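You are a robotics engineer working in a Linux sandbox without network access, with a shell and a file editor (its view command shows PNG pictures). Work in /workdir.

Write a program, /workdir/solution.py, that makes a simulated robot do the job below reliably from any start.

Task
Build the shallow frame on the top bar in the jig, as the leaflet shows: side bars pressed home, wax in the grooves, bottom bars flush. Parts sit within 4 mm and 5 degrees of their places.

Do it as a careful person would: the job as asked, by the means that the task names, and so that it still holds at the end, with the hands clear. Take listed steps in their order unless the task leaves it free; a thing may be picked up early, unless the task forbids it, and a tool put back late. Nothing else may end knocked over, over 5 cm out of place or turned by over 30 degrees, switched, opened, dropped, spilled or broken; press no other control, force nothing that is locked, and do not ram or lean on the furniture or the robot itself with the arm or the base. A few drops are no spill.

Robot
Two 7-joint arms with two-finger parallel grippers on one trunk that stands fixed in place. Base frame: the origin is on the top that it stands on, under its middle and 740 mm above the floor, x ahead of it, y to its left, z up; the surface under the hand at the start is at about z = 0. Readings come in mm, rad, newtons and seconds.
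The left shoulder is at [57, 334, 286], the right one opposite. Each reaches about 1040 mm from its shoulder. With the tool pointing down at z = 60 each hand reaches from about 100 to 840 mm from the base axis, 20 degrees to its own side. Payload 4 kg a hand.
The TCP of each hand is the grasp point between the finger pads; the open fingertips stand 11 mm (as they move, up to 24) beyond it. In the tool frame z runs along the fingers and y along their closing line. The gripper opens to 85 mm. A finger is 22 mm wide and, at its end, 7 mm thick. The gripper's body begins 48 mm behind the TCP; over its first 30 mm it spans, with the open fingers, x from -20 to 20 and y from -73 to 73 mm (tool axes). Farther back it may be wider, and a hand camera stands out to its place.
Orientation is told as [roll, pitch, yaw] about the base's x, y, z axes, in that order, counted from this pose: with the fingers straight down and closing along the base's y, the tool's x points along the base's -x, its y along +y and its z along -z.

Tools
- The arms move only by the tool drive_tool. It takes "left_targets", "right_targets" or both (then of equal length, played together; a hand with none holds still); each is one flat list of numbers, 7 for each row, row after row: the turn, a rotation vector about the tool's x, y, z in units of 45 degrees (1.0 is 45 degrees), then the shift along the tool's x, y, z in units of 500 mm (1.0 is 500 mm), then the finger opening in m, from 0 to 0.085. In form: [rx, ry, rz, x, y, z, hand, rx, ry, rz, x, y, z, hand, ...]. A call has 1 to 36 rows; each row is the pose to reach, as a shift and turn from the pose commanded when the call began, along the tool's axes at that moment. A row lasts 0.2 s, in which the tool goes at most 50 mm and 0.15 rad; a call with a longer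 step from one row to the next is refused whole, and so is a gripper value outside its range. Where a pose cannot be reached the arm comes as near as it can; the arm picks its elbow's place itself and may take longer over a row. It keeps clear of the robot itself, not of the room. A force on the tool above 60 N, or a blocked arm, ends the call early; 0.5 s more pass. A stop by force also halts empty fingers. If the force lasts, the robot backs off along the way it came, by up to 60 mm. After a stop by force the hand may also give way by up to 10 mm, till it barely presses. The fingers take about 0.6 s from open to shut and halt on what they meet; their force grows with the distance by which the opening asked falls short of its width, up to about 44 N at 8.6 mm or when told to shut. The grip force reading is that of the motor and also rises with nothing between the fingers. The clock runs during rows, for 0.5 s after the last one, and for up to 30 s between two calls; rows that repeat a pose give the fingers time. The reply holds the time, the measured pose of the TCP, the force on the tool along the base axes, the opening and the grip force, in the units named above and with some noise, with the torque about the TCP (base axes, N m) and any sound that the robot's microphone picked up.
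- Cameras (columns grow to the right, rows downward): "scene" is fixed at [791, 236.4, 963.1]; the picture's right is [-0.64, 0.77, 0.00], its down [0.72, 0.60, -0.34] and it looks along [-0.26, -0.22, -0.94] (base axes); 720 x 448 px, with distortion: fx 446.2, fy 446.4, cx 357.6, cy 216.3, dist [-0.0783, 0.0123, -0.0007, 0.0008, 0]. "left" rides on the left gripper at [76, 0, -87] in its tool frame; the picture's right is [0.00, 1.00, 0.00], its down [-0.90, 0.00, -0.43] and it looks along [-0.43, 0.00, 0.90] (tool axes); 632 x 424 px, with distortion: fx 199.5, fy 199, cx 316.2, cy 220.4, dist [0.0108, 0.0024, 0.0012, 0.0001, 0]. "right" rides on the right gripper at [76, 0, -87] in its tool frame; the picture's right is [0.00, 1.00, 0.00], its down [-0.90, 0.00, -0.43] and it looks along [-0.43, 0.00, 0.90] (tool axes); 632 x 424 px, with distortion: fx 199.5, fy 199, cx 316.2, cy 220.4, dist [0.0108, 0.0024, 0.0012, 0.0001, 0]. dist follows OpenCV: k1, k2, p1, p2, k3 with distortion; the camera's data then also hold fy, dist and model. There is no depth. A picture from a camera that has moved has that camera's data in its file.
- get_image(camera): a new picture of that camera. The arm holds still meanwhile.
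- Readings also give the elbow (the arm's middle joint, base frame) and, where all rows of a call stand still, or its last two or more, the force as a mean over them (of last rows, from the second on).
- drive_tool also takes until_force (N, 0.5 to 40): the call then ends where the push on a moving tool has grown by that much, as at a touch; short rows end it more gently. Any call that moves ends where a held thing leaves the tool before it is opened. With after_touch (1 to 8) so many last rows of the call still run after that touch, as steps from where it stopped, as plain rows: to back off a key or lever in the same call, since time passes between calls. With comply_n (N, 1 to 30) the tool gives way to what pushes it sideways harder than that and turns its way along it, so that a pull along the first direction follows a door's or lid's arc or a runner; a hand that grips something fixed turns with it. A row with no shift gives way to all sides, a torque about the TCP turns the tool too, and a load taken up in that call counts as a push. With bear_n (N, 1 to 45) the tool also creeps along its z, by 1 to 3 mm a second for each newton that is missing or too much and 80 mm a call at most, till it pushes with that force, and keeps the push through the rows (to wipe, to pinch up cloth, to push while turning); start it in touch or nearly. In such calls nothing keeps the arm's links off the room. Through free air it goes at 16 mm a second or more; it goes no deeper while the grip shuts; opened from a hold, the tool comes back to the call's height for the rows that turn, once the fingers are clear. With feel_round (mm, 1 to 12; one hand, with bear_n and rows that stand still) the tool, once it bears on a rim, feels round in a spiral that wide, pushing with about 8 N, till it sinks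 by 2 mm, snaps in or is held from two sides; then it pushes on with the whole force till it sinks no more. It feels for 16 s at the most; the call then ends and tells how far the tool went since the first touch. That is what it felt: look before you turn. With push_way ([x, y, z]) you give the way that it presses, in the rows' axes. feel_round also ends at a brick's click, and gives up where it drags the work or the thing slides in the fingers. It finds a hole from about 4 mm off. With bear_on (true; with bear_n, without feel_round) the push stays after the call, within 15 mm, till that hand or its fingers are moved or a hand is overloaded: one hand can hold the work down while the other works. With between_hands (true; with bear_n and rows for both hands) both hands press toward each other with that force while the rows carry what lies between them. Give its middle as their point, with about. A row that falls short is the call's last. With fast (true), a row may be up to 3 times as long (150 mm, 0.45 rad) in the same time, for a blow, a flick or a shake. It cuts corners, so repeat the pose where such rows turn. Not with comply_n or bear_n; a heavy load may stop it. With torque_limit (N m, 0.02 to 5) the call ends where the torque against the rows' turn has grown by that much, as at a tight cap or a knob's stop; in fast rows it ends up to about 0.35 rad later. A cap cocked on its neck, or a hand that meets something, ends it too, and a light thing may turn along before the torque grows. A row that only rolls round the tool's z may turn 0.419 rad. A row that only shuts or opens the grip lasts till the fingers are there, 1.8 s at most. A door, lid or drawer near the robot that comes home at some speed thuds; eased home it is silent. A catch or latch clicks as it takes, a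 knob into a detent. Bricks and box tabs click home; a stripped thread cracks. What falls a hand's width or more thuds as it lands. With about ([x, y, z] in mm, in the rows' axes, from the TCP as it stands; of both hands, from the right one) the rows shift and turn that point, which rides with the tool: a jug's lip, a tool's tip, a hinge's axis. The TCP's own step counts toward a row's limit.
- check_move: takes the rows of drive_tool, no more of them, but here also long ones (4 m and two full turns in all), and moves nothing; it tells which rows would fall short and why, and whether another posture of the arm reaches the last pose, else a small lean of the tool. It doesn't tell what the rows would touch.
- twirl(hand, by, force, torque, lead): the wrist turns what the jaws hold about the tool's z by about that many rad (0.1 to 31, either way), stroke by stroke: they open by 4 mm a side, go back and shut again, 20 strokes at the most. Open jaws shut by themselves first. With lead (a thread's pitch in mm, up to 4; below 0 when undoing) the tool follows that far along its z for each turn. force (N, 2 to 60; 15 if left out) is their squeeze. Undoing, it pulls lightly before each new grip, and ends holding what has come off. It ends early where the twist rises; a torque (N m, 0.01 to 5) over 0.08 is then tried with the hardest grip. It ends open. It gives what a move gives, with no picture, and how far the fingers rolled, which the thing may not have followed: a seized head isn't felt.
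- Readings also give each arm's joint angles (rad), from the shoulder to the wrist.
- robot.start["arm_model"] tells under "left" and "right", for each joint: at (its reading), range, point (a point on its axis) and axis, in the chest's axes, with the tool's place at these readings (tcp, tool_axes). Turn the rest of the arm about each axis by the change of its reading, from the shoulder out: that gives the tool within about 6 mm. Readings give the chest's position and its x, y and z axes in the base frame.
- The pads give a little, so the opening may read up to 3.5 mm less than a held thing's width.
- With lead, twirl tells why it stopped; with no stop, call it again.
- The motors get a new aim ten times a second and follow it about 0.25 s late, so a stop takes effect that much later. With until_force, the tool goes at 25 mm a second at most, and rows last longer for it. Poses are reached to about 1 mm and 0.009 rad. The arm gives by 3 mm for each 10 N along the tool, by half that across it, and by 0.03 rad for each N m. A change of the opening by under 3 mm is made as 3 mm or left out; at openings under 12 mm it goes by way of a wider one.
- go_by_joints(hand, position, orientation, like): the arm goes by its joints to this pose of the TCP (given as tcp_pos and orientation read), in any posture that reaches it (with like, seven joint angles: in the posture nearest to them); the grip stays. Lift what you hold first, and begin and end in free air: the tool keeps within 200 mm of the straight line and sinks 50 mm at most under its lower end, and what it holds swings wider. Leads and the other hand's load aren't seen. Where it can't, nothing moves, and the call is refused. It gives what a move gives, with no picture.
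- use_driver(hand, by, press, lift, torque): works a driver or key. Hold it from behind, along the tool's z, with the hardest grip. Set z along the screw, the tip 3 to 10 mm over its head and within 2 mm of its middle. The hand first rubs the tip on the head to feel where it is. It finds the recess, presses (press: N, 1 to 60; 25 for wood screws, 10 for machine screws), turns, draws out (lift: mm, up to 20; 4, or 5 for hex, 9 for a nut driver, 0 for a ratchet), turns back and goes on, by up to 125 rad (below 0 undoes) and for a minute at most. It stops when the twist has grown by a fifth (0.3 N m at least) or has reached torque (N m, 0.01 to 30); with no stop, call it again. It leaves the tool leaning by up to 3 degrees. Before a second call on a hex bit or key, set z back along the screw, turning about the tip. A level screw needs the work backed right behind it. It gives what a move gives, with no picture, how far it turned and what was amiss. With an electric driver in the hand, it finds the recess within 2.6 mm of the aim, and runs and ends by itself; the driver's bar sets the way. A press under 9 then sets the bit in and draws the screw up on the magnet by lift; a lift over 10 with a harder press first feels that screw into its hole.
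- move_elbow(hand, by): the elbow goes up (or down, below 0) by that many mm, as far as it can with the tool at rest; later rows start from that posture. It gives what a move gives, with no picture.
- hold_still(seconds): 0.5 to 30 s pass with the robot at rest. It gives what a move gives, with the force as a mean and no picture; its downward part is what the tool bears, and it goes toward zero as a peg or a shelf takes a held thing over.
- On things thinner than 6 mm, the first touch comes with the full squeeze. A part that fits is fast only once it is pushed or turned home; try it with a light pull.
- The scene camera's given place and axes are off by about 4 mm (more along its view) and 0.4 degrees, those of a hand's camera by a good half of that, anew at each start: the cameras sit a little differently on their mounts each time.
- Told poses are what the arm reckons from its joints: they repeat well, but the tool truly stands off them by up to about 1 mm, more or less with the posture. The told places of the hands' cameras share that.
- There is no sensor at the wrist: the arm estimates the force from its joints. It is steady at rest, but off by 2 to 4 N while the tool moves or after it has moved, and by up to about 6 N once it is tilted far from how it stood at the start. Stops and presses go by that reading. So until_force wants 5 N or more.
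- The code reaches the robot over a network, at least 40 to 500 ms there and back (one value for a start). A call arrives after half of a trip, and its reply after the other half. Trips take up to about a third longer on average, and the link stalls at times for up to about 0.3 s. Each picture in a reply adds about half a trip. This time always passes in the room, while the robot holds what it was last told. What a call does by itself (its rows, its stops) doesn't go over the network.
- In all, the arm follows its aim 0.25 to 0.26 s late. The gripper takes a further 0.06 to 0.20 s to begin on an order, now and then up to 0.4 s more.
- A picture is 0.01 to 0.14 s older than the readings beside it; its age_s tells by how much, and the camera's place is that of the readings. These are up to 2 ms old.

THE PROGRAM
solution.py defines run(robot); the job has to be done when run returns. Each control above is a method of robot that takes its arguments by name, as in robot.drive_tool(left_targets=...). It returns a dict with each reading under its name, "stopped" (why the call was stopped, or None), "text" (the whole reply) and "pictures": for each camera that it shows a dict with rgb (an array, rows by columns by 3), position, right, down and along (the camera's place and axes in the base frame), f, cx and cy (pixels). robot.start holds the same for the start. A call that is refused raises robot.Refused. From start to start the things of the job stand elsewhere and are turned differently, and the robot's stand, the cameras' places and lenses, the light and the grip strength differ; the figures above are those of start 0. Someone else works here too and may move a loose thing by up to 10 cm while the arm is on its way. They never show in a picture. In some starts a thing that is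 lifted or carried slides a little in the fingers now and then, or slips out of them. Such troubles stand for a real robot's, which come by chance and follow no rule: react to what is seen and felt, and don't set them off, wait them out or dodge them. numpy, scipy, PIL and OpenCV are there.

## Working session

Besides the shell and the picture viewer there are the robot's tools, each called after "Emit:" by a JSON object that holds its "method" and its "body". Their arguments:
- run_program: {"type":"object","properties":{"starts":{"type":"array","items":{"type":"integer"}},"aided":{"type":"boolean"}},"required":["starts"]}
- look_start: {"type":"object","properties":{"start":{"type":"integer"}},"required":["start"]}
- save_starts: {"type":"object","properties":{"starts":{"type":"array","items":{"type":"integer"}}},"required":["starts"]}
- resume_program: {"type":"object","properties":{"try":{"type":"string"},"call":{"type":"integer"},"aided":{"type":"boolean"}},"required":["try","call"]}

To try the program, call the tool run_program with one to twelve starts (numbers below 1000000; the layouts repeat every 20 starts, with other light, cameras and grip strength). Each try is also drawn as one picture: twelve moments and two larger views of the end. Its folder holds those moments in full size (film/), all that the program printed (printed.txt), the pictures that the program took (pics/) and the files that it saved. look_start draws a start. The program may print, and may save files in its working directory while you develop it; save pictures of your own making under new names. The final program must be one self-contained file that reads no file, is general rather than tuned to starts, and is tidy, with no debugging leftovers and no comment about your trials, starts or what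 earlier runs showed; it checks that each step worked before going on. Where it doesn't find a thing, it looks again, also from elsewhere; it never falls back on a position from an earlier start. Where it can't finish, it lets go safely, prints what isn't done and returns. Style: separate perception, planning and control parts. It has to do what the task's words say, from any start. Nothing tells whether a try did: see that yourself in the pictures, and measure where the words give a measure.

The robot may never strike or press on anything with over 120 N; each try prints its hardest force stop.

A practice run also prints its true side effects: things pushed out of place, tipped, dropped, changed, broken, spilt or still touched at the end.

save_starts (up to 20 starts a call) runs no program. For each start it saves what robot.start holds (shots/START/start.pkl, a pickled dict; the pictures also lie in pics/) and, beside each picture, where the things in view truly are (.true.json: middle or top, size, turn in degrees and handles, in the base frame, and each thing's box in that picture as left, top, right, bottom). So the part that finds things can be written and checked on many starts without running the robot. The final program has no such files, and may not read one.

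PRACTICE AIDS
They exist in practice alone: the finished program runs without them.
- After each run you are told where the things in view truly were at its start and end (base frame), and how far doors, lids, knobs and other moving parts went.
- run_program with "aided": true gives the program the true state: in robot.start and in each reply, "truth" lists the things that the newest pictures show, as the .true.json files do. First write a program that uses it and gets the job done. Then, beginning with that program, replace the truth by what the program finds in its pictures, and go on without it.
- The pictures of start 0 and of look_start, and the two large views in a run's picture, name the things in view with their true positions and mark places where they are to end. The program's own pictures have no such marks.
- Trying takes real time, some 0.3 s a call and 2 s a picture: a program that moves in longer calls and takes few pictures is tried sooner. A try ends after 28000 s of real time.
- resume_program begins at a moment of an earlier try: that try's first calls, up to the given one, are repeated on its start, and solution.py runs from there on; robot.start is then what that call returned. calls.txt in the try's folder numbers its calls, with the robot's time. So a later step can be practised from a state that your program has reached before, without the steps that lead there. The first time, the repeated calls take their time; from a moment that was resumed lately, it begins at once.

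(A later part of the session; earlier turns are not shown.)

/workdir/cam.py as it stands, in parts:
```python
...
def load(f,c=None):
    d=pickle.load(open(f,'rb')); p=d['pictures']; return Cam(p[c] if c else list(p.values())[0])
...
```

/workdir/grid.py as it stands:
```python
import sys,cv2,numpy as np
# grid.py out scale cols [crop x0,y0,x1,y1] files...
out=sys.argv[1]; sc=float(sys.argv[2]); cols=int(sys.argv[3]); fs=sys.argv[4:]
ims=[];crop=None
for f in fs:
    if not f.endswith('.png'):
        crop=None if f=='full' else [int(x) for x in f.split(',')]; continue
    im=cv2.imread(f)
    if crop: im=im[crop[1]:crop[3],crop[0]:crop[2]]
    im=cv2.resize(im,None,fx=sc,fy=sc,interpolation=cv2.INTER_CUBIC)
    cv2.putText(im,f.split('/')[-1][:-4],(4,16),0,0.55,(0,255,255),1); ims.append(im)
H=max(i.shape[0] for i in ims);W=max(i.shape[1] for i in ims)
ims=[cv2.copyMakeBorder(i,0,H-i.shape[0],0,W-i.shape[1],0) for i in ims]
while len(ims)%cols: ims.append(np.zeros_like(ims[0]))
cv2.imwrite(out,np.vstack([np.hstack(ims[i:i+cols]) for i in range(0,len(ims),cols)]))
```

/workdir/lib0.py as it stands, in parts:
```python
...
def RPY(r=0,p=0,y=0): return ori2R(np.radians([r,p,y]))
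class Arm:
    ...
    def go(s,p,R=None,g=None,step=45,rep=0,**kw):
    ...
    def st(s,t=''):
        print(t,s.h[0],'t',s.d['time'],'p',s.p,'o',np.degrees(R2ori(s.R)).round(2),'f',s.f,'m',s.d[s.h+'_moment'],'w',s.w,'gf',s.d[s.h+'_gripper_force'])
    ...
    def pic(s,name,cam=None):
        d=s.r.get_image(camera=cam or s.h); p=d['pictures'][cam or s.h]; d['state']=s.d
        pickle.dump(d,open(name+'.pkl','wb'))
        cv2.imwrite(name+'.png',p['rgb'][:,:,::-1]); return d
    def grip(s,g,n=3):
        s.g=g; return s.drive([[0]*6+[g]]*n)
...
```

View /workdir/start0/pics/000_scene.png

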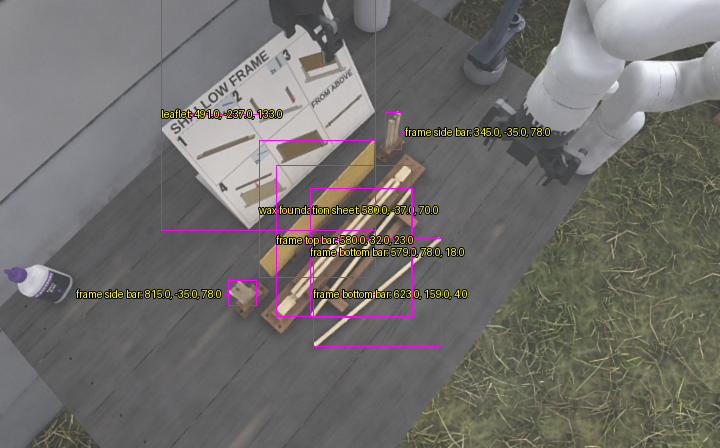

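```bash
cd /workdir && cat runs/013_start19/printed.txt | cut -c1-260 | head -70; cat body.py; python grid.py v/a.png 1.2 2 runs/013_start19/g0a.png runs/013_start19/g0b.png runs/013_start19/g0c.png runs/013_start19/g1a.png
```

```text
   >> stopped in row 1 (left hand): touch
 l t 190.3 p [580.6  78.1  49.5] o [-0.57 -0.23  0.11] f [-0.8  2.   0. ] m [-0.28, -0.14, -0.1] w 21.8 gf 0.0
grip l t 192.3 p [579.9  77.3  49.4] o [-0.11 -0.29  0.11] f [-0.5  1.3 -0.6] m [-0.26, -0.08, -0.1] w 0.0 gf 30.8
   truth frame bottom bar [538.0, 160.0, 4.0] 175.0 0 [0.0, 8.0]
   truth frame bottom bar [580.0, 77.0, 18.0] 180.0 0 [14.0, 22.0]
 l t 198.9 p [579.8  26.4 185.7] o [0.   0.11 0.11] f [-1.  -0.3 -1.1] m [-0.01, -0.16, -0.02] w 0.0 gf 30.8
   truth frame bottom bar [538.0, 160.0, 4.0] 175.0 0 [0.0, 8.0]
   truth frame bottom bar [580.0, 77.0, 18.0] 180.0 0 [14.0, 22.0]
touch l t 202.2 p [579.8  26.6 169.7] o [0.11 0.11 0.11] f [-1.2  1.1  0.8] m [-0.19, -0.2, 0.12] w 0.0 gf 30.5
   truth frame bottom bar [538.0, 160.0, 4.0] 175.0 0 [0.0, 8.0]
   truth frame bottom bar [580.0, 77.0, 18.0] 180.0 0 [14.0, 22.0]
   truth frame bottom bar [538.0, 160.0, 4.0] 175.0 0 [0.0, 8.0]
   truth frame bottom bar [580.0, 77.0, 18.0] 180.0 0 [14.0, 22.0]
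   truth frame bottom bar [538.0, 160.0, 4.0] 175.0 0 [0.0, 8.0]
   truth frame bottom bar [580.0, 77.0, 18.0] 180.0 0 [14.0, 22.0]
   >> stopped in row 6 (left hand): touch
touch l t 212.1 p [406.7  23.  179.9] o [-0.    0.11  0.06] f [-0.3  0.9  0.7] m [-0.07, -0.15, -0.03] w 0.0 gf 30.2
   truth frame bottom bar [538.0, 160.0, 4.0] 175.0 0 [0.0, 8.0]
   truth frame bottom bar [580.0, 77.0, 18.0] 180.0 0 [14.0, 22.0]
push1 l t 214.0 p [406.9  22.5 179.6] o [-0.11 -0.06  0.11] f [-1.7  2.2  6.5] m [-0.19, -0.16, -0.01] w 0.0 gf 27.4
push2 l t 215.4 p [406.8  22.3 179.8] o [-0.23 -0.17  0.11] f [-2.1  2.5 12.2] m [-0.19, -0.12, -0.03] w 0.0 gf 27.3
push3 l t 216.8 p [407.   21.3 179.5] o [-0.29 -0.4   0.11] f [-3.6  3.  19.7] m [-0.17, -0.09, -0.03] w 0.0 gf 27.7
push4 l t 218.2 p [407.1  19.8 179.6] o [-0.52 -0.52  0.  ] f [-5.3  3.1 26.9] m [-0.18, -0.05, -0.02] w 0.0 gf 27.8
push5 l t 219.5 p [407.   19.5 179.6] o [-0.69 -0.63 -0.  ] f [-6.2  3.1 33.8] m [-0.18, -0.03, -0.03] w 0.0 gf 27.7
push6 l t 220.9 p [407.   18.2 179.3] o [-0.8  -0.69 -0.  ] f [-7.4  3.6 41.8] m [-0.14, 0.03, -0.03] w 0.0 gf 28.1
   truth frame bottom bar [538.0, 160.0, 4.0] 175.0 0 [0.0, 8.0]
   truth frame bottom bar [580.0, 77.0, 18.0] 180.0 0 [14.0, 22.0]
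   truth frame bottom bar [538.0, 160.0, 4.0] 175.0 0 [0.0, 8.0]
   truth frame bottom bar [580.0, 77.0, 18.0] 180.0 0 [14.0, 22.0]
   SHORT [0.8 0.4 3.4] [0.356, 1.025, -0.435, 0.672, 0.586, 1.211, 2.47]
   >> stopped in row 7 (left hand): touch
touch l t 229.1 p [756.1  23.8 182. ] o [ -0.11 -20.28   0.17] f [-0.8  1.   1.4] m [0.01, -0.1, 0.03] w 0.0 gf 30.5
   truth frame bottom bar [538.0, 160.0, 4.0] 175.0 0 [0.0, 8.0]
   truth frame bottom bar [580.0, 77.0, 18.0] 180.0 0 [14.0, 22.0]
push1 l t 230.9 p [756.   23.2 181.5] o [  0.   -20.     0.23] f [-2.5  1.   4.6] m [0.08, -0.2, 0.05] w 0.0 gf 28.0
push2 l t 232.3 p [755.9  23.5 181.4] o [ -0.11 -20.23   0.17] f [-2.7  1.4  7.4] m [0.05, -0.27, 0.03] w 0.0 gf 27.9
push3 l t 233.7 p [755.9  23.5 181.3] o [ -0.23 -20.28   0.29] f [-4.   1.8 11.6] m [0.07, -0.23, 0.02] w 0.0 gf 27.8
push4 l t 235.1 p [755.9  23.  181.2] o [ -0.29 -20.51   0.29] f [-5.7  2.3 15.7] m [0.07, -0.17, 0.03] w 0.0 gf 27.7
push5 l t 236.5 p [756.1  22.1 181.3] o [ -0.4  -20.57   0.4 ] f [-7.3  2.8 19.7] m [0.06, -0.12, 0.02] w 0.0 gf 27.7
push6 l t 237.9 p [756.1  21.  181.3] o [ -0.52 -20.68   0.4 ] f [-9.2  2.9 23.8] m [0.07, -0.07, 0.03] w 0.0 gf 28.0
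push7 l t 239.3 p [756.1  20.6 181.3] o [ -0.69 -20.91   0.4 ] f [-9.1  2.4 27.3] m [0.05, -0.08, 0.02] w 0.0 gf 27.8
push8 l t 240.8 p [758.1  19.7 181.1] o [ -1.03 -21.37   0.52] f [-6.9  0.3 31.6] m [0.07, 0.01, 0.03] w 0.0 gf 27.7
push9 l t 242.1 p [758.7  18.4 181.2] o [ -1.2  -21.6    0.63] f [-7.2  0.6 35.3] m [-0.03, 0.07, 0.0] w 0.0 gf 27.5
   >> stops so far: 1 | stopped in row 3 (left hand): the arm was blocked; the commanded pose is now the measured one
push10 l t 244.0 p [758.2  16.9 182.1] o [ -1.43 -21.77   0.57] f [-1.2  1.3  3.5] m [-0.13, -0.05, -0.1] w 0.0 gf 27.6
   >> stops so far: 2 | stopped in row 3 (left hand): the arm was blocked; the commanded pose is now the measured one
push11 l t 245.9 p [759.4  14.8 181.9] o [ -3.32 -24.12   1.2 ] f [-2.8  1.3  3.5] m [-0.24, -0.19, -0.19] w 0.0 gf 28.0
   >> stops so far: 3 | stopped in row 4 (left hand): the arm was blocked; the commanded pose is now the measured one
push12 l t 248.1 p [761.2  12.5 179.5] o [ -5.61 -26.7    1.95] f [-0.4  0.7  0.3] m [-0.07, -0.14, -0.04] w 0.0 gf 30.4
   >> stops so far: 3
push13 l t 249.6 p [756.4  23.1 129.7] o [ -5.61 -26.99   1.89] f [-1.1  0.5  0.5] m [-0.04, -0.08, 0.01] w 0.0 gf 30.6
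   >> stops so far: 3
push14 l t 251.1 p [756.3  22.9 126. ] o [ -5.61 -26.93   1.83] f [-0.9  0.1  0.4] m [0.02, -0.13, 0.0] w 0.0 gf 30.7
   truth frame bottom bar [538.0, 160.0, 4.0] 175.0 0 [0.0, 8.0]
   truth frame bottom bar [580.0, 77.0, 18.0] 180.0 0 [14.0, 22.0]
   >> stops so far: 3
   truth frame bottom bar [538.0, 160.0, 4.0] 175.0 0 [0.0, 8.0]
   truth frame bottom bar [580.0, 77.0, 18.0] 180.0 0 [14.0, 22.0]
   >> stops so far: 3
   >> stops so far: 3
   >> stops so far: 3
   >> stops so far: 3
 l t 261.7 p [539.6 160.2  27.2] o [ 0.17 -0.11 -5.1 ] f [-0.7  0.  -0.2] m [0.09, -0.21, 0.04] w 21.8 gf 0.0
   >> stops so far: 3
grip l t 263.7 p [539.7 160.3  27.7] o [ 0.17 -0.11 -5.1 ] f [-0.6  0.  -0.2] m [0.1, -0.19, 0.04] w 8.1 gf 37.2
   >> stops so far: 3
   >> stops so far: 3
   truth frame bottom bar [537.0, 190.0, 196.0] 175.0 0 [192.0, 200.0]
   truth frame bottom bar [580.0, 77.0, 18.0] 180.0 0 [14.0, 22.0]
   >> stops so far: 3
def press(L,p,top,n,dz=2):
    z=L.cp[2]
    for k in range(1,n+1):
        d=L.go([p[0],p[1],z-dz*k],rep=2); L.st('push%d'%k)
        if 'snap' in d['text'] or L.f[2]>top: break
def run(robot):
    L=Arm(robot,'left'); L.cR=RPY(); L.cp=np.array([580,32,280.])
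    def T(): tru(robot.get_image(camera='scene'),'bottom')
    for i,(p,yaw,y) in enumerate([([580,77,42],0,26),([538,160,28],-5,38)]):
        L.go([p[0],p[1]+30,240],RPY(0,0,yaw),g=0.022)
        L.go([p[0],p[1]+30,90]); L.pic('g%da'%i)
        L.go([p[0],p[1],70]); L.pic('g%db'%i)
        L.go(p,until_force=6); L.st(); L.pic('g%dc'%i)
        L.grip(0); L.st('grip')
        L.go([p[0],p[1]+30,80],step=10);L.go([p[0],p[1]+30,220]); L.pic('g%dd'%i); T()
        L.go([580,y,220],RPY()); L.go([580,y,186]); L.st(); L.pic('g%de'%i); T()
        L.go([580,y,170],until_force=5,step=2); L.st('touch'); T()
        L.go([580,y,L.cp[2]+0.5],g=0.014,rep=3); T()
        L.go([580,y,230]); L.pic('g%df'%i); T()
        yy=32+1.5*(y-32)
        for x,th in ((406.5,0),(753.5,20)):
            R=RPY(0,-th,0); tip=R@[11 if th else 0,0,24]
            L.go(np.array([x,yy,200])-tip,R,g=0); L.pic('g%dg%d'%(i,th))
            L.go(np.array([x,yy,165])-tip,R)
            p=np.array([x,yy,145])-tip
            L.go(p,until_force=6,step=3); L.st('touch'); T()
            press(L,p,40,14,4); T()
            L.go(np.array([x,yy,200])-tip); T()
    L.go([580,100,260],RPY()); L.pic('end')
```

View /workdir/v/a.png

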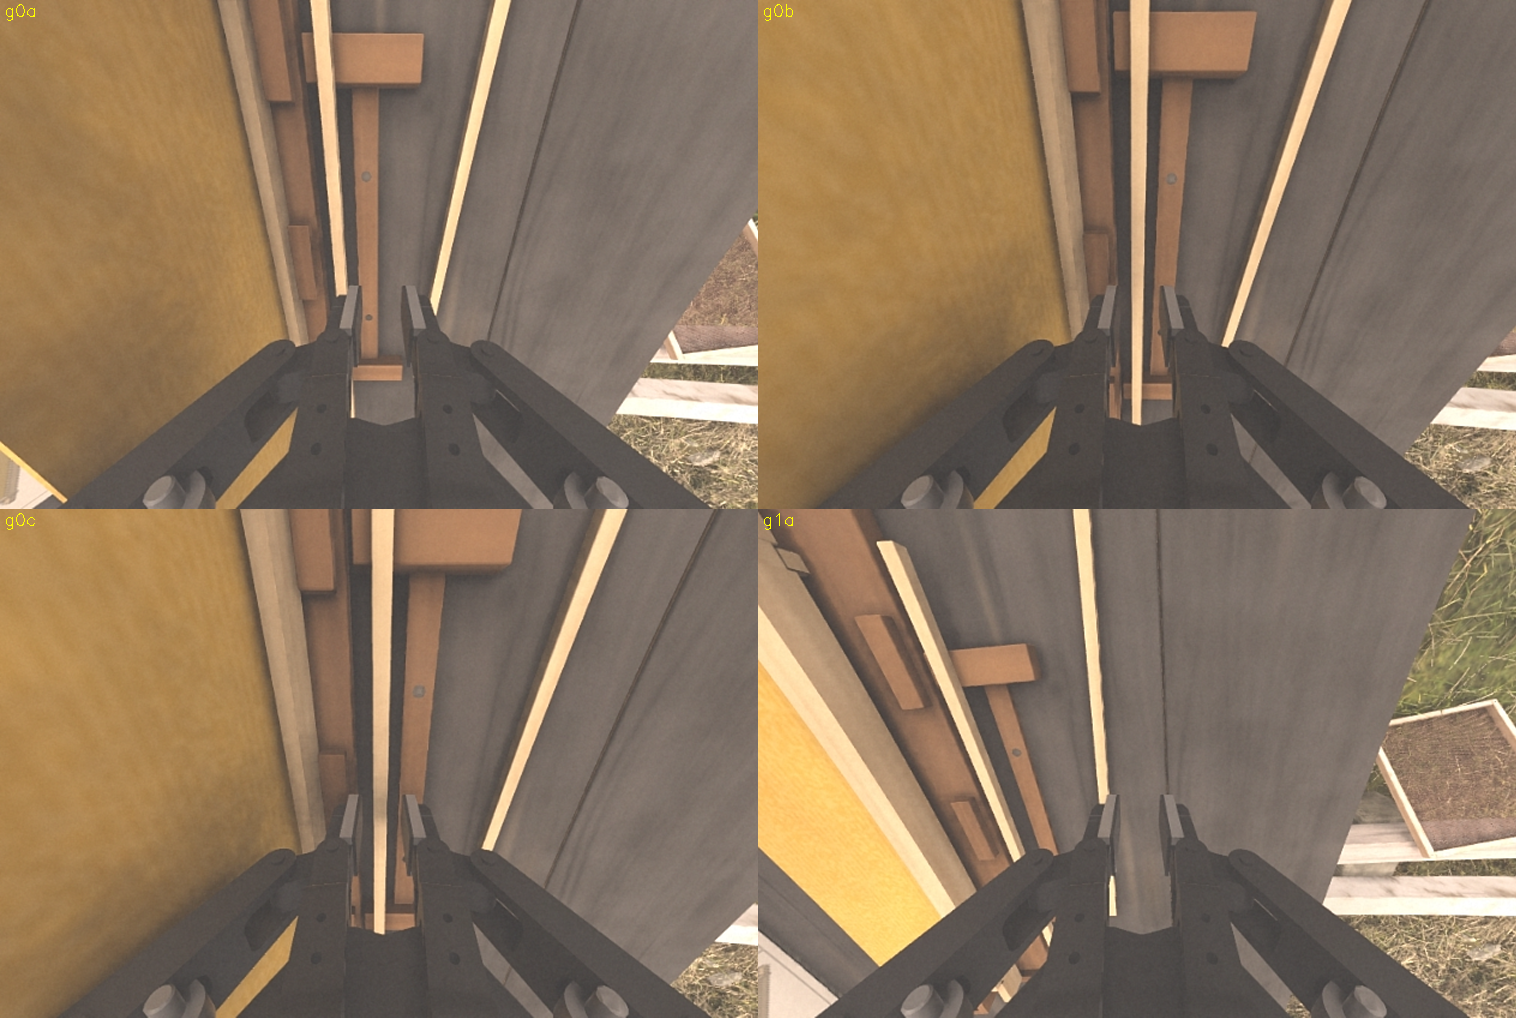

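```bash
cd /workdir && cat > body.py <<'E'
def press(L,top,dz=2.5,n=14):
    p0=L.p.copy(); f0=L.f.copy(); c=L.cp.copy(); ff=np.zeros(2)
    for k in range(1,n+1):
        c[2]-=dz; c[:2]+=ff
        d=L.go(c.copy(),rep=2); f=L.f-f0
        e=(L.p-p0)[:2]-0.2*f[:2]
        print('  push',k,'dp',(L.p-p0).round(1),'f',f.round(1),'c',(c-p0).round(1))
        c[:2]-=0.7*e; ff-=0.3*e
        if 'snap' in d['text'] or f[2]>top or d['stopped'] or abs(L.p[1]-p0[1])>3: break
def run(robot):
    L=Arm(robot,'left'); L.cR=RPY(); L.cp=np.array([580,32,280.])
    def T():
        for t in robot.get_image(camera='scene')['truth']:
            if 'bottom' in t['name'] and t['centre'][2]>50: print('   truth',t['centre'],t['yaw'],t['tilt'],t['foot_top_z'])
    i=0;p=[538,160,28];yaw=-5;y=26
    L.go([p[0],p[1],240],RPY(0,0,yaw),g=0.022)
    L.go([p[0],p[1],45])
    L.go(p,until_force=6); L.st()
    L.grip(0); L.st('grip')
    if L.w<5: return
    L.go([p[0],p[1],80],step=10);L.go([p[0],p[1],220]); L.pic('g%dd'%i); T()
    L.go([580,y,220],RPY()); L.go([580,y,186]); L.st(); L.pic('g%de'%i); T()
    L.go([580,y,174],until_force=5,step=2); L.st('touch'); T()
    L.go([580,y,L.cp[2]+0.5],g=0.014,rep=3); T()
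    L.go([580,y,230]); L.pic('g%df'%i); T()
    for x,th in ((425,0),(735,20)):
        R=RPY(0,-th,0); tip=R@[11 if th else 0,0,24]
        L.go(np.array([x,32,200])-tip,R,g=0); L.pic('g%dg%d'%(i,th))
        L.go(np.array([x,32,168])-tip,R)
        p=np.array([x,32,150])-tip
        d=L.go(p,until_force=6,step=3); L.st('touch'); print('tip',(L.p+tip).round(1))
        if d['stopped']: press(L,25)
        L.go(np.array([x,32,200])-tip); T()
    L.go([580,100,260],RPY()); L.pic('end')
E
cat lib0.py body.py > solution.py
```

```text
(no output)
```

Emit:
{"method": "resume_program", "body": {"try": "runs/012_start19", "call": 139, "aided": true}}

```text
start 19: the program ran to its end; ended at 235 s after 40 calls; force stops 0; side effects: none; picture: runs/014_start19/film.png
truly, at the start (base frame, mm): wax foundation sheet middle [580.0, -37.0, 70.0], turned 180.0 degrees; frame bottom bar middle [538.0, 160.0, 4.0], turned 175.0 degrees; frame bottom bar middle [580.0, 77.0, 18.0], turned 180.0 degrees; frame side bar middle [815.0, -35.0, 78.0], turned -90.0 degrees; frame side bar middle [345.0, -35.0, 78.0], turned -90.0 degrees; leaflet middle [652.0, -335.0, 133.0], turned 177.0 degrees; frame top bar middle [580.0, 32.0, 23.0], turned 180.0 degrees
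truly, at the end (base frame, mm): wax foundation sheet middle [580.0, 32.0, 88.0], turned -180.0 degrees; frame bottom bar middle [579.0, 26.0, 150.0], turned -180.0 degrees; frame bottom bar middle [580.0, 77.0, 18.0], turned 180.0 degrees; frame side bar middle [407.0, 32.0, 84.0], turned -180.0 degrees; frame side bar middle [754.0, 32.0, 84.0], turned 0.0 degrees; frame top bar middle [580.0, 32.0, 23.0], turned -180.0 degrees
 l t 188.6 p [538.  160.   27.3] o [ 0.11  0.11 -5.21] f [-1.4 -0.4 -0.3] m [0.02, -0.34, 0.15] w 21.8 gf 0.1
grip l t 190.2 p [538.  160.1  27.1] o [ 0.11  0.11 -5.21] f [-1.3 -0.4 -0.3] m [0.02, -0.34, 0.16] w 8.1 gf 37.9
   truth [539.0, 160.0, 195.0] 175.0 0 [191.0, 199.0]
 l t 198.2 p [581.1  26.5 185.3] o [-0.11 -0.11  0.  ] f [-1.8  1.6 -1.3] m [-0.08, -0.47, -0.13] w 8.1 gf 38.0
   truth [581.0, 26.0, 161.0] 180.0 0 [157.0, 166.0]
touch l t 201.0 p [580.   26.1 173.7] o [0.   0.   0.11] f [-0.5  0.1  0.6] m [-0.02, -0.11, 0.13] w 8.1 gf 37.6
   truth [580.0, 26.0, 150.0] -180.0 0 [146.0, 155.0]
   truth [580.0, 29.0, 151.0] -180.0 2 [146.0, 155.0]
   truth [580.0, 26.0, 150.0] -180.0 0 [146.0, 154.0]
   >> stopped in row 6 (left hand): touch
touch l t 212.2 p [426.2  31.4 177.5] o [0.   0.   0.11] f [0.3 0.3 0.8] m [-0.06, -0.03, -0.04] w 0.0 gf 30.5
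tip [426.2  31.4 153.5]
  push 1 dp [ 0.  -0.1 -0.1] f [-0.4  0.3  3. ] c [-1.2  0.6 -2.5]
  push 2 dp [-0.1 -0.2 -0.1] f [-0.6 -0.4  7.5] c [-1.3  0.8 -5. ]
  push 3 dp [ 0.  -0.3 -0.2] f [-1.2 -0.2 11.5] c [-1.3  0.9 -7.5]
  push 4 dp [ 0.  -0.4 -0.4] f [-2.5  0.5 16.1] c [ -1.6   1.3 -10. ]
  push 5 dp [-0.1 -0.6 -0.4] f [-2.4  1.1 19.6] c [ -2.2   1.9 -12.5]
  push 6 dp [-0.1 -0.4 -0.5] f [-2.9  0.5 24.4] c [ -2.8   3.1 -15. ]
  push 7 dp [-0.1  0.4 -0.4] f [-2.  -1.1 27.7] c [ -3.7   4.1 -17.5]
   truth [579.0, 26.0, 150.0] -180.0 0 [146.0, 154.0]
touch l t 230.2 p [737.9  32.2 179.6] o [  0.23 -20.     0.11] f [-1.9  0.3  3.8] m [-0.05, -0.13, 0.11] w 0.0 gf 30.7
tip [735.8  32.2 153.3]
   truth [579.0, 26.0, 150.0] -180.0 0 [146.0, 154.0]
```

```bash
cd /workdir && python grid.py v/a.png 1.2 2 runs/014_start19/g0e.png runs/014_start19/g0f.png runs/014_start19/g0g0.png runs/014_start19/g0g20.png; cat runs/014_start19/calls.txt | tail -42 | cut -c1-100 | awk 'NR%3==0'
```

```text
140 185.3 s drive_tool
143 190.2 s drive_tool
146 194.8 s get_image
149 198.2 s drive_tool
152 201.0 s drive_tool
155 203.7 s get_image
158 205.8 s get_image
161 209.9 s drive_tool
164 214.9 s drive_tool
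167 219.1 s drive_tool
170 223.3 s drive_tool
173 226.3 s get_image
176 232.2 s drive_tool
179 234.5 s get_image
```

View /workdir/v/a.png

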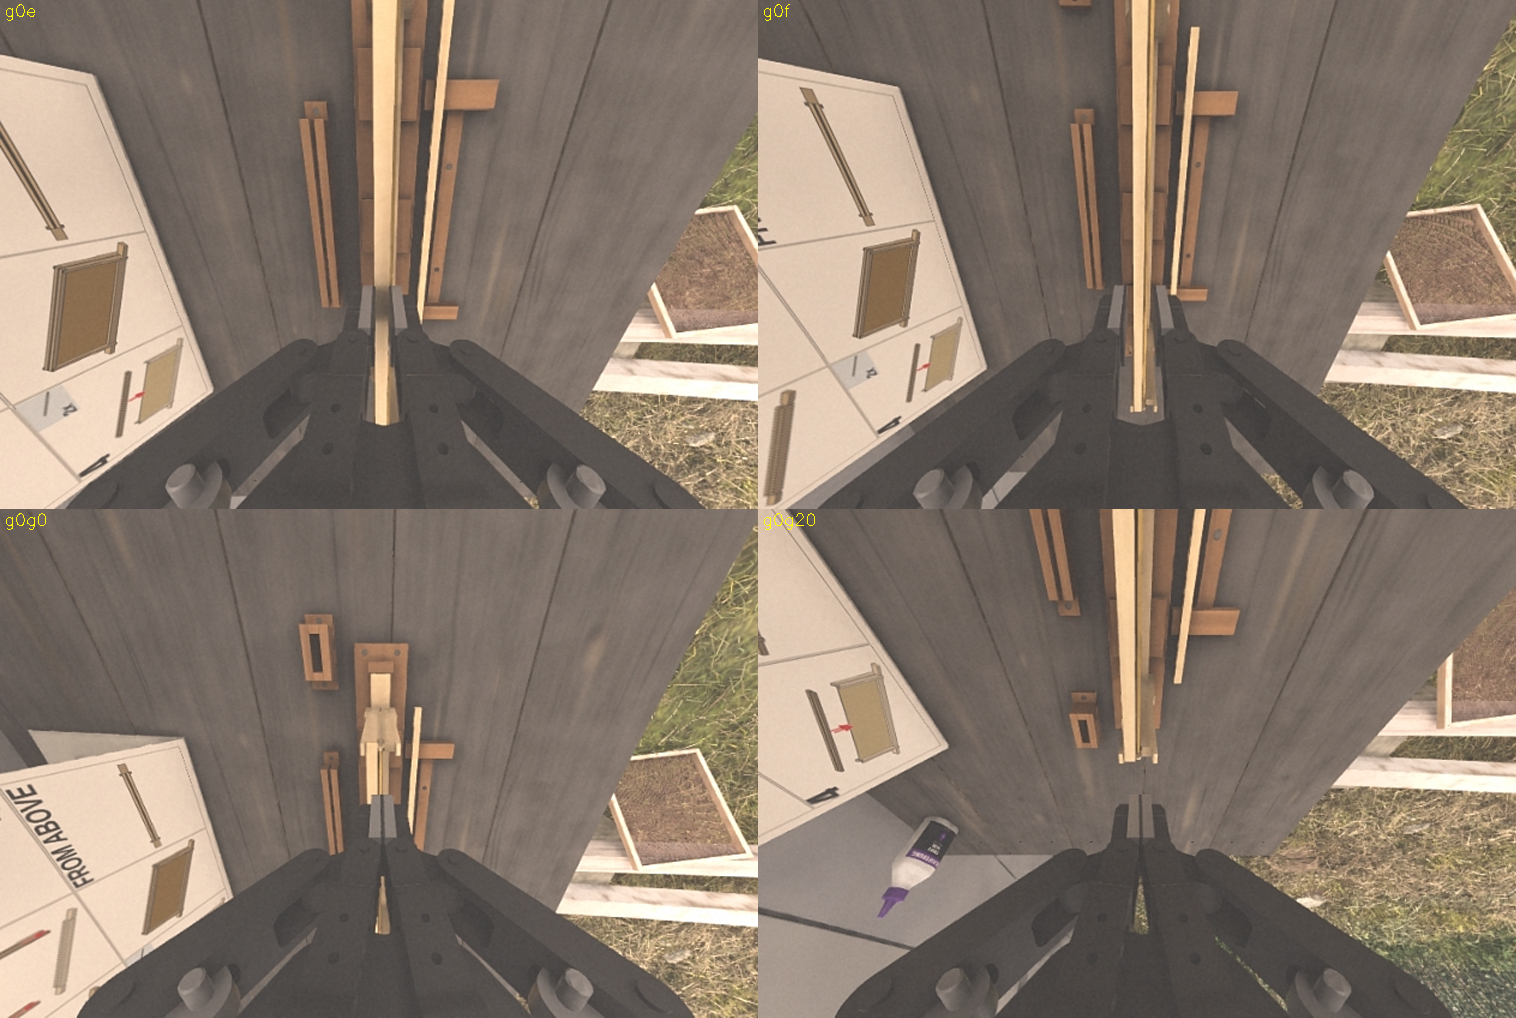

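```bash
cd /workdir && cat > body.py <<'E'
def settle(L,p,R=None):
    p=np.array(p,float); L.go(p,R)
    for i in range(3):
        e=p-L.p
        if np.abs(e).max()<0.35: break
        L.go(L.cp+e)
def run(robot):
    L=Arm(robot,'left'); L.cR=RPY(); L.cp=np.array([580,100,260.])
    def T(s=''):
        print(s,[(t['centre'],t['yaw'],t['tilt'],t['foot_top_z']) for t in robot.get_image(camera='scene')['truth'] if 'bottom' in t['name']])
    R=RPY(-20,0,0); c=np.array([580,77,18.]); p=c-R[:,2]*24
    L.go(p-R[:,2]*150,R,g=0.022)
    L.go(p-R[:,2]*15); L.pic('a')
    d=L.go(p,until_force=6); L.st()
    L.grip(0); L.st('grip'); T()
    if L.w<5: return
    L.go(p+[0,20,50],step=10);L.go([580,130,220]); L.pic('b'); T()
    L.go([580,38,220],RPY()); L.go([580,38,186]); L.st(); L.pic('c'); T()
    for dy in (0,1,2,-1,-2,3):
        settle(L,[580,38+dy,186]); 
        d=L.go(L.cp-[0,0,6.5],until_force=5,step=2); print(dy,L.p,L.f,L.d['left_moment']); T()
        L.go(L.cp*[1,1,0]+[0,0,187])
    settle(L,[580,38,186]); L.go(L.cp-[0,0,6.5],until_force=5,step=2)
    L.go(L.cp,g=0.014,rep=3); T('open')
    L.go([580,38,230]); L.pic('d'); T()
E
cat lib0.py body.py > solution.py
```

```text
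(no output)
```

Emit:
{"method": "resume_program", "body": {"try": "runs/014_start19", "call": 179, "aided": true}}

```text
start 19: the program ran to its end; ended at 242 s after 6 calls; force stops 0; side effects: sf low1 is still touched; picture: runs/015_start19/film.png
truly, at the start (base frame, mm): wax foundation sheet middle [580.0, -37.0, 70.0], turned 180.0 degrees; frame bottom bar middle [538.0, 160.0, 4.0], turned 175.0 degrees; frame bottom bar middle [580.0, 77.0, 18.0], turned 180.0 degrees; frame side bar middle [815.0, -35.0, 78.0], turned -90.0 degrees; frame side bar middle [345.0, -35.0, 78.0], turned -90.0 degrees; leaflet middle [652.0, -335.0, 133.0], turned 177.0 degrees; frame top bar middle [580.0, 32.0, 23.0], turned 180.0 degrees
truly, at the end (base frame, mm): wax foundation sheet middle [580.0, 32.0, 88.0], turned -180.0 degrees; frame bottom bar middle [579.0, 26.0, 150.0], turned -180.0 degrees; frame bottom bar middle [580.0, 75.0, 18.0], turned 180.0 degrees; frame side bar middle [407.0, 32.0, 84.0], turned -180.0 degrees; frame side bar middle [754.0, 32.0, 84.0], turned 0.0 degrees; frame top bar middle [580.0, 32.0, 23.0], turned -180.0 degrees; leaflet middle [652.0, -335.0, 133.0], turned 177.0 degrees
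 l t 239.3 p [580.6  85.7  40.2] o [-20.11  -0.11  -0.  ] f [-1.1 -0.2  0.5] m [0.1, -0.1, 0.2] w 21.8 gf 0.0
grip l t 241.2 p [582.3  85.3  44.6] o [-20.17  -0.29   0.  ] f [-0.9 -0.4  7.1] m [0.17, -0.19, 0.09] w 0.0 gf 30.9
 [([579.0, 26.0, 150.0], -180.0, 0, [146.0, 154.0]), ([580.0, 75.0, 18.0], 180.0, 4, [14.0, 22.0])]
```

```bash
cd /workdir && for r in 003_start0 004_start19 007_start19 009_start19 010_start19 011_start19 012_start19; do echo $r; python - <<E
import glob,pickle,numpy as np
for f in sorted(glob.glob('runs/$r/*.pkl')):
    d=pickle.load(open(f,'rb'))
    if 'pictures' not in d: continue
    k=list(d['pictures'])[0]; p=d['pictures'][k]
    print('  ',f.split('/')[-1][:-4],k[0],np.round(p['position']).astype(int),np.round(p['along'],1),end=';')
print()
E
done
```

```text
003_start0
   leaf0 l [459 113 389] [ 0.1 -0.6 -0.8];   leaf1 l [400  16 306] [-0.  -0.8 -0.6];   leaf2 l [452  16 306] [-0.  -0.8 -0.6];   over0 l [453  18 306] [-0.  -0.8 -0.6];   over1 l [325  32 336] [ 0.4 -0.  -0.9];   over2 l [324  50 287] [ 0.4 -0.  -0.9];   over3 l [525  33 287] [ 0.4  0.  -0.9];   over4 l [622  34 286] [ 0.4 -0.  -0.9];   sb0 l [344 106 287] [-0.  -0.4 -0.9];   sb1 l [345 196 167] [-0.  -0.8 -0.6];   sb2 l [624  40 285] [ 0.4 -0.  -0.9];   sb3 l [666 106 246] [ 0.4 -0.4 -0.8];   tb0 l [401 146 158] [-0.  -0.4 -0.9];   tb1 l [666 106 245] [ 0.4 -0.4 -0.8];
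004_start19
   neck0 l [404  32 148] [ 0.4  0.  -0.9];   sbback0 l [346 -86 288] [-0.   0.4 -0.9];   sbback1 l [ 346 -140  226] [-0.   0.8 -0.6];   sbside0 l [346  93 152] [ 0.  -1.  -0.1];   sbside1 l [330  60 130] [-0.  -1.   0.2];   sbtop0 l [345 -20 201] [ 0.  -0.4 -0.9];   sbtop1 l [346 -35 191] [ 0.  -0.4 -0.9];
007_start19
   done l [331  32 307] [ 0.4 -0.  -0.9];   grip l [ 345 -110  224] [-0.   0.4 -0.9];   held l [254 101 346] [ 0.4 -0.  -0.9];   hover0 l [331  33 286] [ 0.4 -0.  -0.9];   hover1 l [331  32 254] [ 0.4 -0.  -0.9];   hover2 l [331  32 244] [ 0.4 -0.  -0.9];   lift l [ 346 -110  287] [-0.   0.4 -0.9];   pre0 l [ 345 -111  306] [ 0.   0.4 -0.9];   pre1 l [ 346 -110  266] [-0.   0.4 -0.9];   pre2 l [ 345 -110  224] [-0.   0.4 -0.9];   pushed l [331  31 225] [ 0.4  0.  -0.9];   right0 r [ 255 -298  538] [ 0.4  0.  -0.9];   touch l [331  32 232] [ 0.4  0.  -0.9];
009_start19
   a0 l [346 125 306] [-0.  -0.8 -0.6];   a1 l [346  90 232] [-0.  -0.8 -0.6];   a2 l [346  71 185] [-0.  -0.8 -0.6];   a3 l [345  71 247] [-0.  -0.8 -0.6];   a4 l [395  60 306] [ 0.8  0.  -0.6];   a5 l [649  32 276] [ 0.8  0.  -0.6];   a6 l [648  32 214] [ 0.8  0.  -0.6];   a7 l [649  32 192] [ 0.8  0.  -0.6];   a8 l [650  32 190] [ 0.8  0.  -0.6];   a9 l [630  32 246] [ 0.8  0.  -0.6];   b0 l [649 -35 248] [ 0.9  0.  -0.5];   b1 l [679 -35 208] [ 0.9  0.  -0.5];   b2 l [704 -35 170] [ 0.9  0.  -0.5];   b3 l [704 -35 228] [ 0.9  0.  -0.5];
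010_start19
   b4 l [407 172 348] [ 0.  -0.9 -0.5];   b5 l [406 144 257] [ 0.  -0.9 -0.5];   b6 l [406 144 200] [ 0.  -0.9 -0.5];   b7 l [407 144 179] [ 0.  -0.9 -0.5];   b8 l [408 144 177] [ 0.  -0.9 -0.5];   b9 l [406 182 238] [ 0.  -0.9 -0.5];   c0 l [445  50 366] [ 0.4  0.  -0.9];   c1 l [655  32 256] [ 0.7  0.  -0.7];   c2 l [656  32 236] [ 0.7  0.  -0.7];   c3 l [657  31 233] [ 0.7 -0.  -0.7];   c4 l [656  32 257] [ 0.7  0.  -0.7];
011_start19
   w0 l [505  32 348] [ 0.4  0.  -0.9];   w1 l [504 -37 307] [ 0.4  0.  -0.9];   w10 l [503  32 278] [ 0.4  0.  -0.9];   w11 l [504  32 307] [ 0.4  0.  -0.9];   w2 l [505 -37 252] [ 0.4  0.  -0.9];   w3 l [504 -36 215] [ 0.4  0.  -0.9];   w4 l [505 -36 215] [ 0.4  0.  -0.9];   w5 l [504 -37 387] [ 0.4  0.  -0.9];   w6 l [505  32 387] [ 0.4  0.  -0.9];   w6r r [ 255 -298  538] [ 0.4  0.  -0.9];   w6s s [ 698  291 1026] [-0.1 -0.3 -1. ];   w7 l [505  32 363] [ 0.4  0.  -0.9];   w8 l [505  32 337] [ 0.4  0.  -0.9];   w9 l [505  32 281] [ 0.4  0.  -0.9];
012_start19
   w11 l [505  33 366] [ 0.4  0.  -0.9];
```

```bash
cd /workdir && python - <<'E'
import json
print(json.dumps(json.load(open('shots/3/pics/000_scene.true.json')))[:1800])
print(open('shots/3/pics/000_left.json').read())
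E
```

```text
{"time_s": 0.0, "things": [{"name": "wax foundation sheet", "centre": [580.0, -37.0, 70.0], "size": [343.0, 2.0, 124.0], "yaw": 180.0, "tilt": 1, "foot_top_z": [8.0, 132.0], "box": [233, 153, 348, 319]}, {"name": "frame bottom bar", "centre": [556.0, 165.0, 12.0], "size": [356.0, 8.0, 8.0], "yaw": 165.0, "tilt": 3, "foot_top_z": [0.0, 24.0], "box": [322, 231, 456, 353]}, {"name": "frame bottom bar", "centre": [580.0, 77.0, 18.0], "size": [356.0, 8.0, 8.0], "yaw": 180.0, "tilt": 0, "foot_top_z": [14.0, 22.0], "box": [293, 205, 395, 354]}, {"name": "frame side bar", "centre": [815.0, -35.0, 78.0], "size": [9.0, 34.0, 140.0], "yaw": -90.0, "tilt": 0, "foot_top_z": [8.0, 148.0], "box": [200, 321, 233, 353]}, {"name": "frame side bar", "centre": [345.0, -35.0, 78.0], "size": [9.0, 34.0, 140.0], "yaw": -90.0, "tilt": 0, "foot_top_z": [8.0, 148.0], "box": [358, 121, 370, 164]}, {"name": "leaflet", "centre": [611.0, -259.0, 133.0], "size": [420.0, 193.0, 265.0], "yaw": -172.0, "tilt": 0, "foot_top_z": [0.0, 265.0], "box": [61, 41, 294, 315]}, {"name": "frame top bar", "centre": [580.0, 32.0, 23.0], "size": [432.0, 22.0, 18.0], "yaw": 180.0, "tilt": 0, "foot_top_z": [14.0, 32.0], "box": [257, 179, 389, 361]}]}
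{"position": [340.4, 194.8, 419.8], "right": [0.001, 1.0, -0.0005], "down": [0.9033, -0.0006, 0.4291], "along": [0.4291, -0.0008, -0.9033], "f": 199.5, "cx": 316.2, "cy": 220.4, "fy": 199.0, "dist": [0.0108, 0.0024, 0.0012, 0.0001, 0], "model": "radial", "age_s": 0.114}
```

```bash
cd /workdir && python - <<'E'
s=open('body.py').read()
s=s.replace("R=RPY(-20,0,0); c=np.array([580,77,18.]); p=c-R[:,2]*24","R=RPY(-12,0,0); c=np.array([580,77,18.]); p=c-R[:,2]*21")
s=s.replace("""        print(s,[(t['centre'],t['yaw'],t['tilt'],t['foot_top_z']) for t in robot.get_image(camera='scene')['truth'] if 'bottom' in t['name']])""",
"""        print(s,[(t['centre'],t['yaw'],t['tilt'],t['foot_top_z']) for t in L.d['truth'] if 'bottom' in t['name']])""")
s=s.replace("    R=RPY(-12","    robot.get_image(camera='scene')\n    R=RPY(-12")
s=s.replace("[0,0,6.5]","[0,0,9]").replace(",186]",",187]").replace("[0,0,187]","[0,0,188]")
open('body.py','w').write(s)
E
cat lib0.py body.py > solution.py
```

```text
(no output)
```

Emit:
{"method": "resume_program", "body": {"try": "runs/014_start19", "call": 179, "aided": true}}

```text
start 19: the program ran to its end; ended at 299 s after 53 calls; force stops 0; side effects: none; picture: runs/016_start19/film.png
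truly, at the start (base frame, mm): wax foundation sheet middle [580.0, -37.0, 70.0], turned 180.0 degrees; frame bottom bar middle [538.0, 160.0, 4.0], turned 175.0 degrees; frame bottom bar middle [580.0, 77.0, 18.0], turned 180.0 degrees; frame side bar middle [815.0, -35.0, 78.0], turned -90.0 degrees; frame side bar middle [345.0, -35.0, 78.0], turned -90.0 degrees; leaflet middle [652.0, -335.0, 133.0], turned 177.0 degrees; frame top bar middle [580.0, 32.0, 23.0], turned 180.0 degrees
truly, at the end (base frame, mm): wax foundation sheet middle [580.0, 32.0, 88.0], turned -180.0 degrees; frame bottom bar middle [579.0, 26.0, 150.0], turned -180.0 degrees; frame bottom bar middle [579.0, 38.0, 150.0], turned -180.0 degrees; frame side bar middle [407.0, 32.0, 84.0], turned -180.0 degrees; frame side bar middle [754.0, 32.0, 84.0], turned 0.0 degrees; frame top bar middle [580.0, 32.0, 23.0], turned -180.0 degrees; leaflet middle [652.0, -335.0, 133.0], turned 177.0 degrees
 l t 241.2 p [580.8  81.9  38.7] o [-11.8   -0.11  -0.11] f [-0.6 -0.5  1.4] m [0.15, -0.12, 0.09] w 21.8 gf 0.0
grip l t 243.0 p [580.8  81.9  39.2] o [-12.32  -0.11  -0.06] f [-1.1  0.7  2. ] m [-0.08, -0.17, 0.04] w 8.1 gf 38.1
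 [([579.0, 26.0, 150.0], -180.0, 0, [146.0, 154.0]), ([580.0, 77.0, 19.0], 180.0, 14, [14.0, 24.0])]
 [([579.0, 26.0, 150.0], -180.0, 0, [146.0, 154.0]), ([579.0, 126.0, 200.0], 180.0, 14, [195.0, 204.0])]
 l t 251.5 p [580.3  38.5 187. ] o [0. 0. 0.] f [-1.3 -0.5  0.3] m [0.12, -0.27, -0.05] w 8.1 gf 37.9
 [([579.0, 26.0, 150.0], -180.0, 0, [146.0, 154.0]), ([580.0, 38.0, 166.0], -180.0, 2, [162.0, 170.0])]
0 [579.1  37.9 177.8] [-1.4  0.9  0. ] [-0.11, -0.23, -0.02]
 [([579.0, 26.0, 150.0], -180.0, 0, [146.0, 154.0]), ([578.0, 38.0, 157.0], -180.0, 2, [153.0, 161.0])]
1 [579.5  39.8 179. ] [-1.3  0.   0. ] [-0.03, -0.24, 0.06]
 [([579.0, 26.0, 150.0], -180.0, 0, [146.0, 154.0]), ([579.0, 40.0, 158.0], -180.0, 1, [154.0, 162.0])]
2 [579.8  40.8 178.7] [-1.6  0.3  1.9] [0.0, -0.2, 0.08]
 [([579.0, 26.0, 150.0], -180.0, 0, [146.0, 154.0]), ([579.0, 41.0, 158.0], -180.0, 1, [154.0, 162.0])]
-1 [580.4  37.6 177.6] [-1.8  0.9  0.4] [-0.14, -0.3, 0.06]
 [([579.0, 26.0, 150.0], -180.0, 0, [146.0, 154.0]), ([580.0, 37.0, 157.0], -180.0, 1, [153.0, 161.0])]
-2 [579.8  35.6 179. ] [-0.5  0.5  0.4] [-0.08, -0.29, 0.08]
 [([579.0, 26.0, 150.0], -180.0, 0, [146.0, 154.0]), ([579.0, 35.0, 158.0], -180.0, 1, [154.0, 162.0])]
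3 [579.7  40.5 178.8] [-1.6  0.5  0.9] [-0.03, -0.35, 0.07]
 [([579.0, 26.0, 150.0], -180.0, 0, [146.0, 154.0]), ([579.0, 41.0, 158.0], -180.0, 0, [154.0, 162.0])]
open [([579.0, 26.0, 150.0], -180.0, 0, [146.0, 154.0]), ([579.0, 38.0, 150.0], -180.0, 0, [146.0, 154.0])]
 [([579.0, 26.0, 150.0], -180.0, 0, [146.0, 154.0]), ([579.0, 38.0, 150.0], -180.0, 0, [146.0, 154.0])]
```

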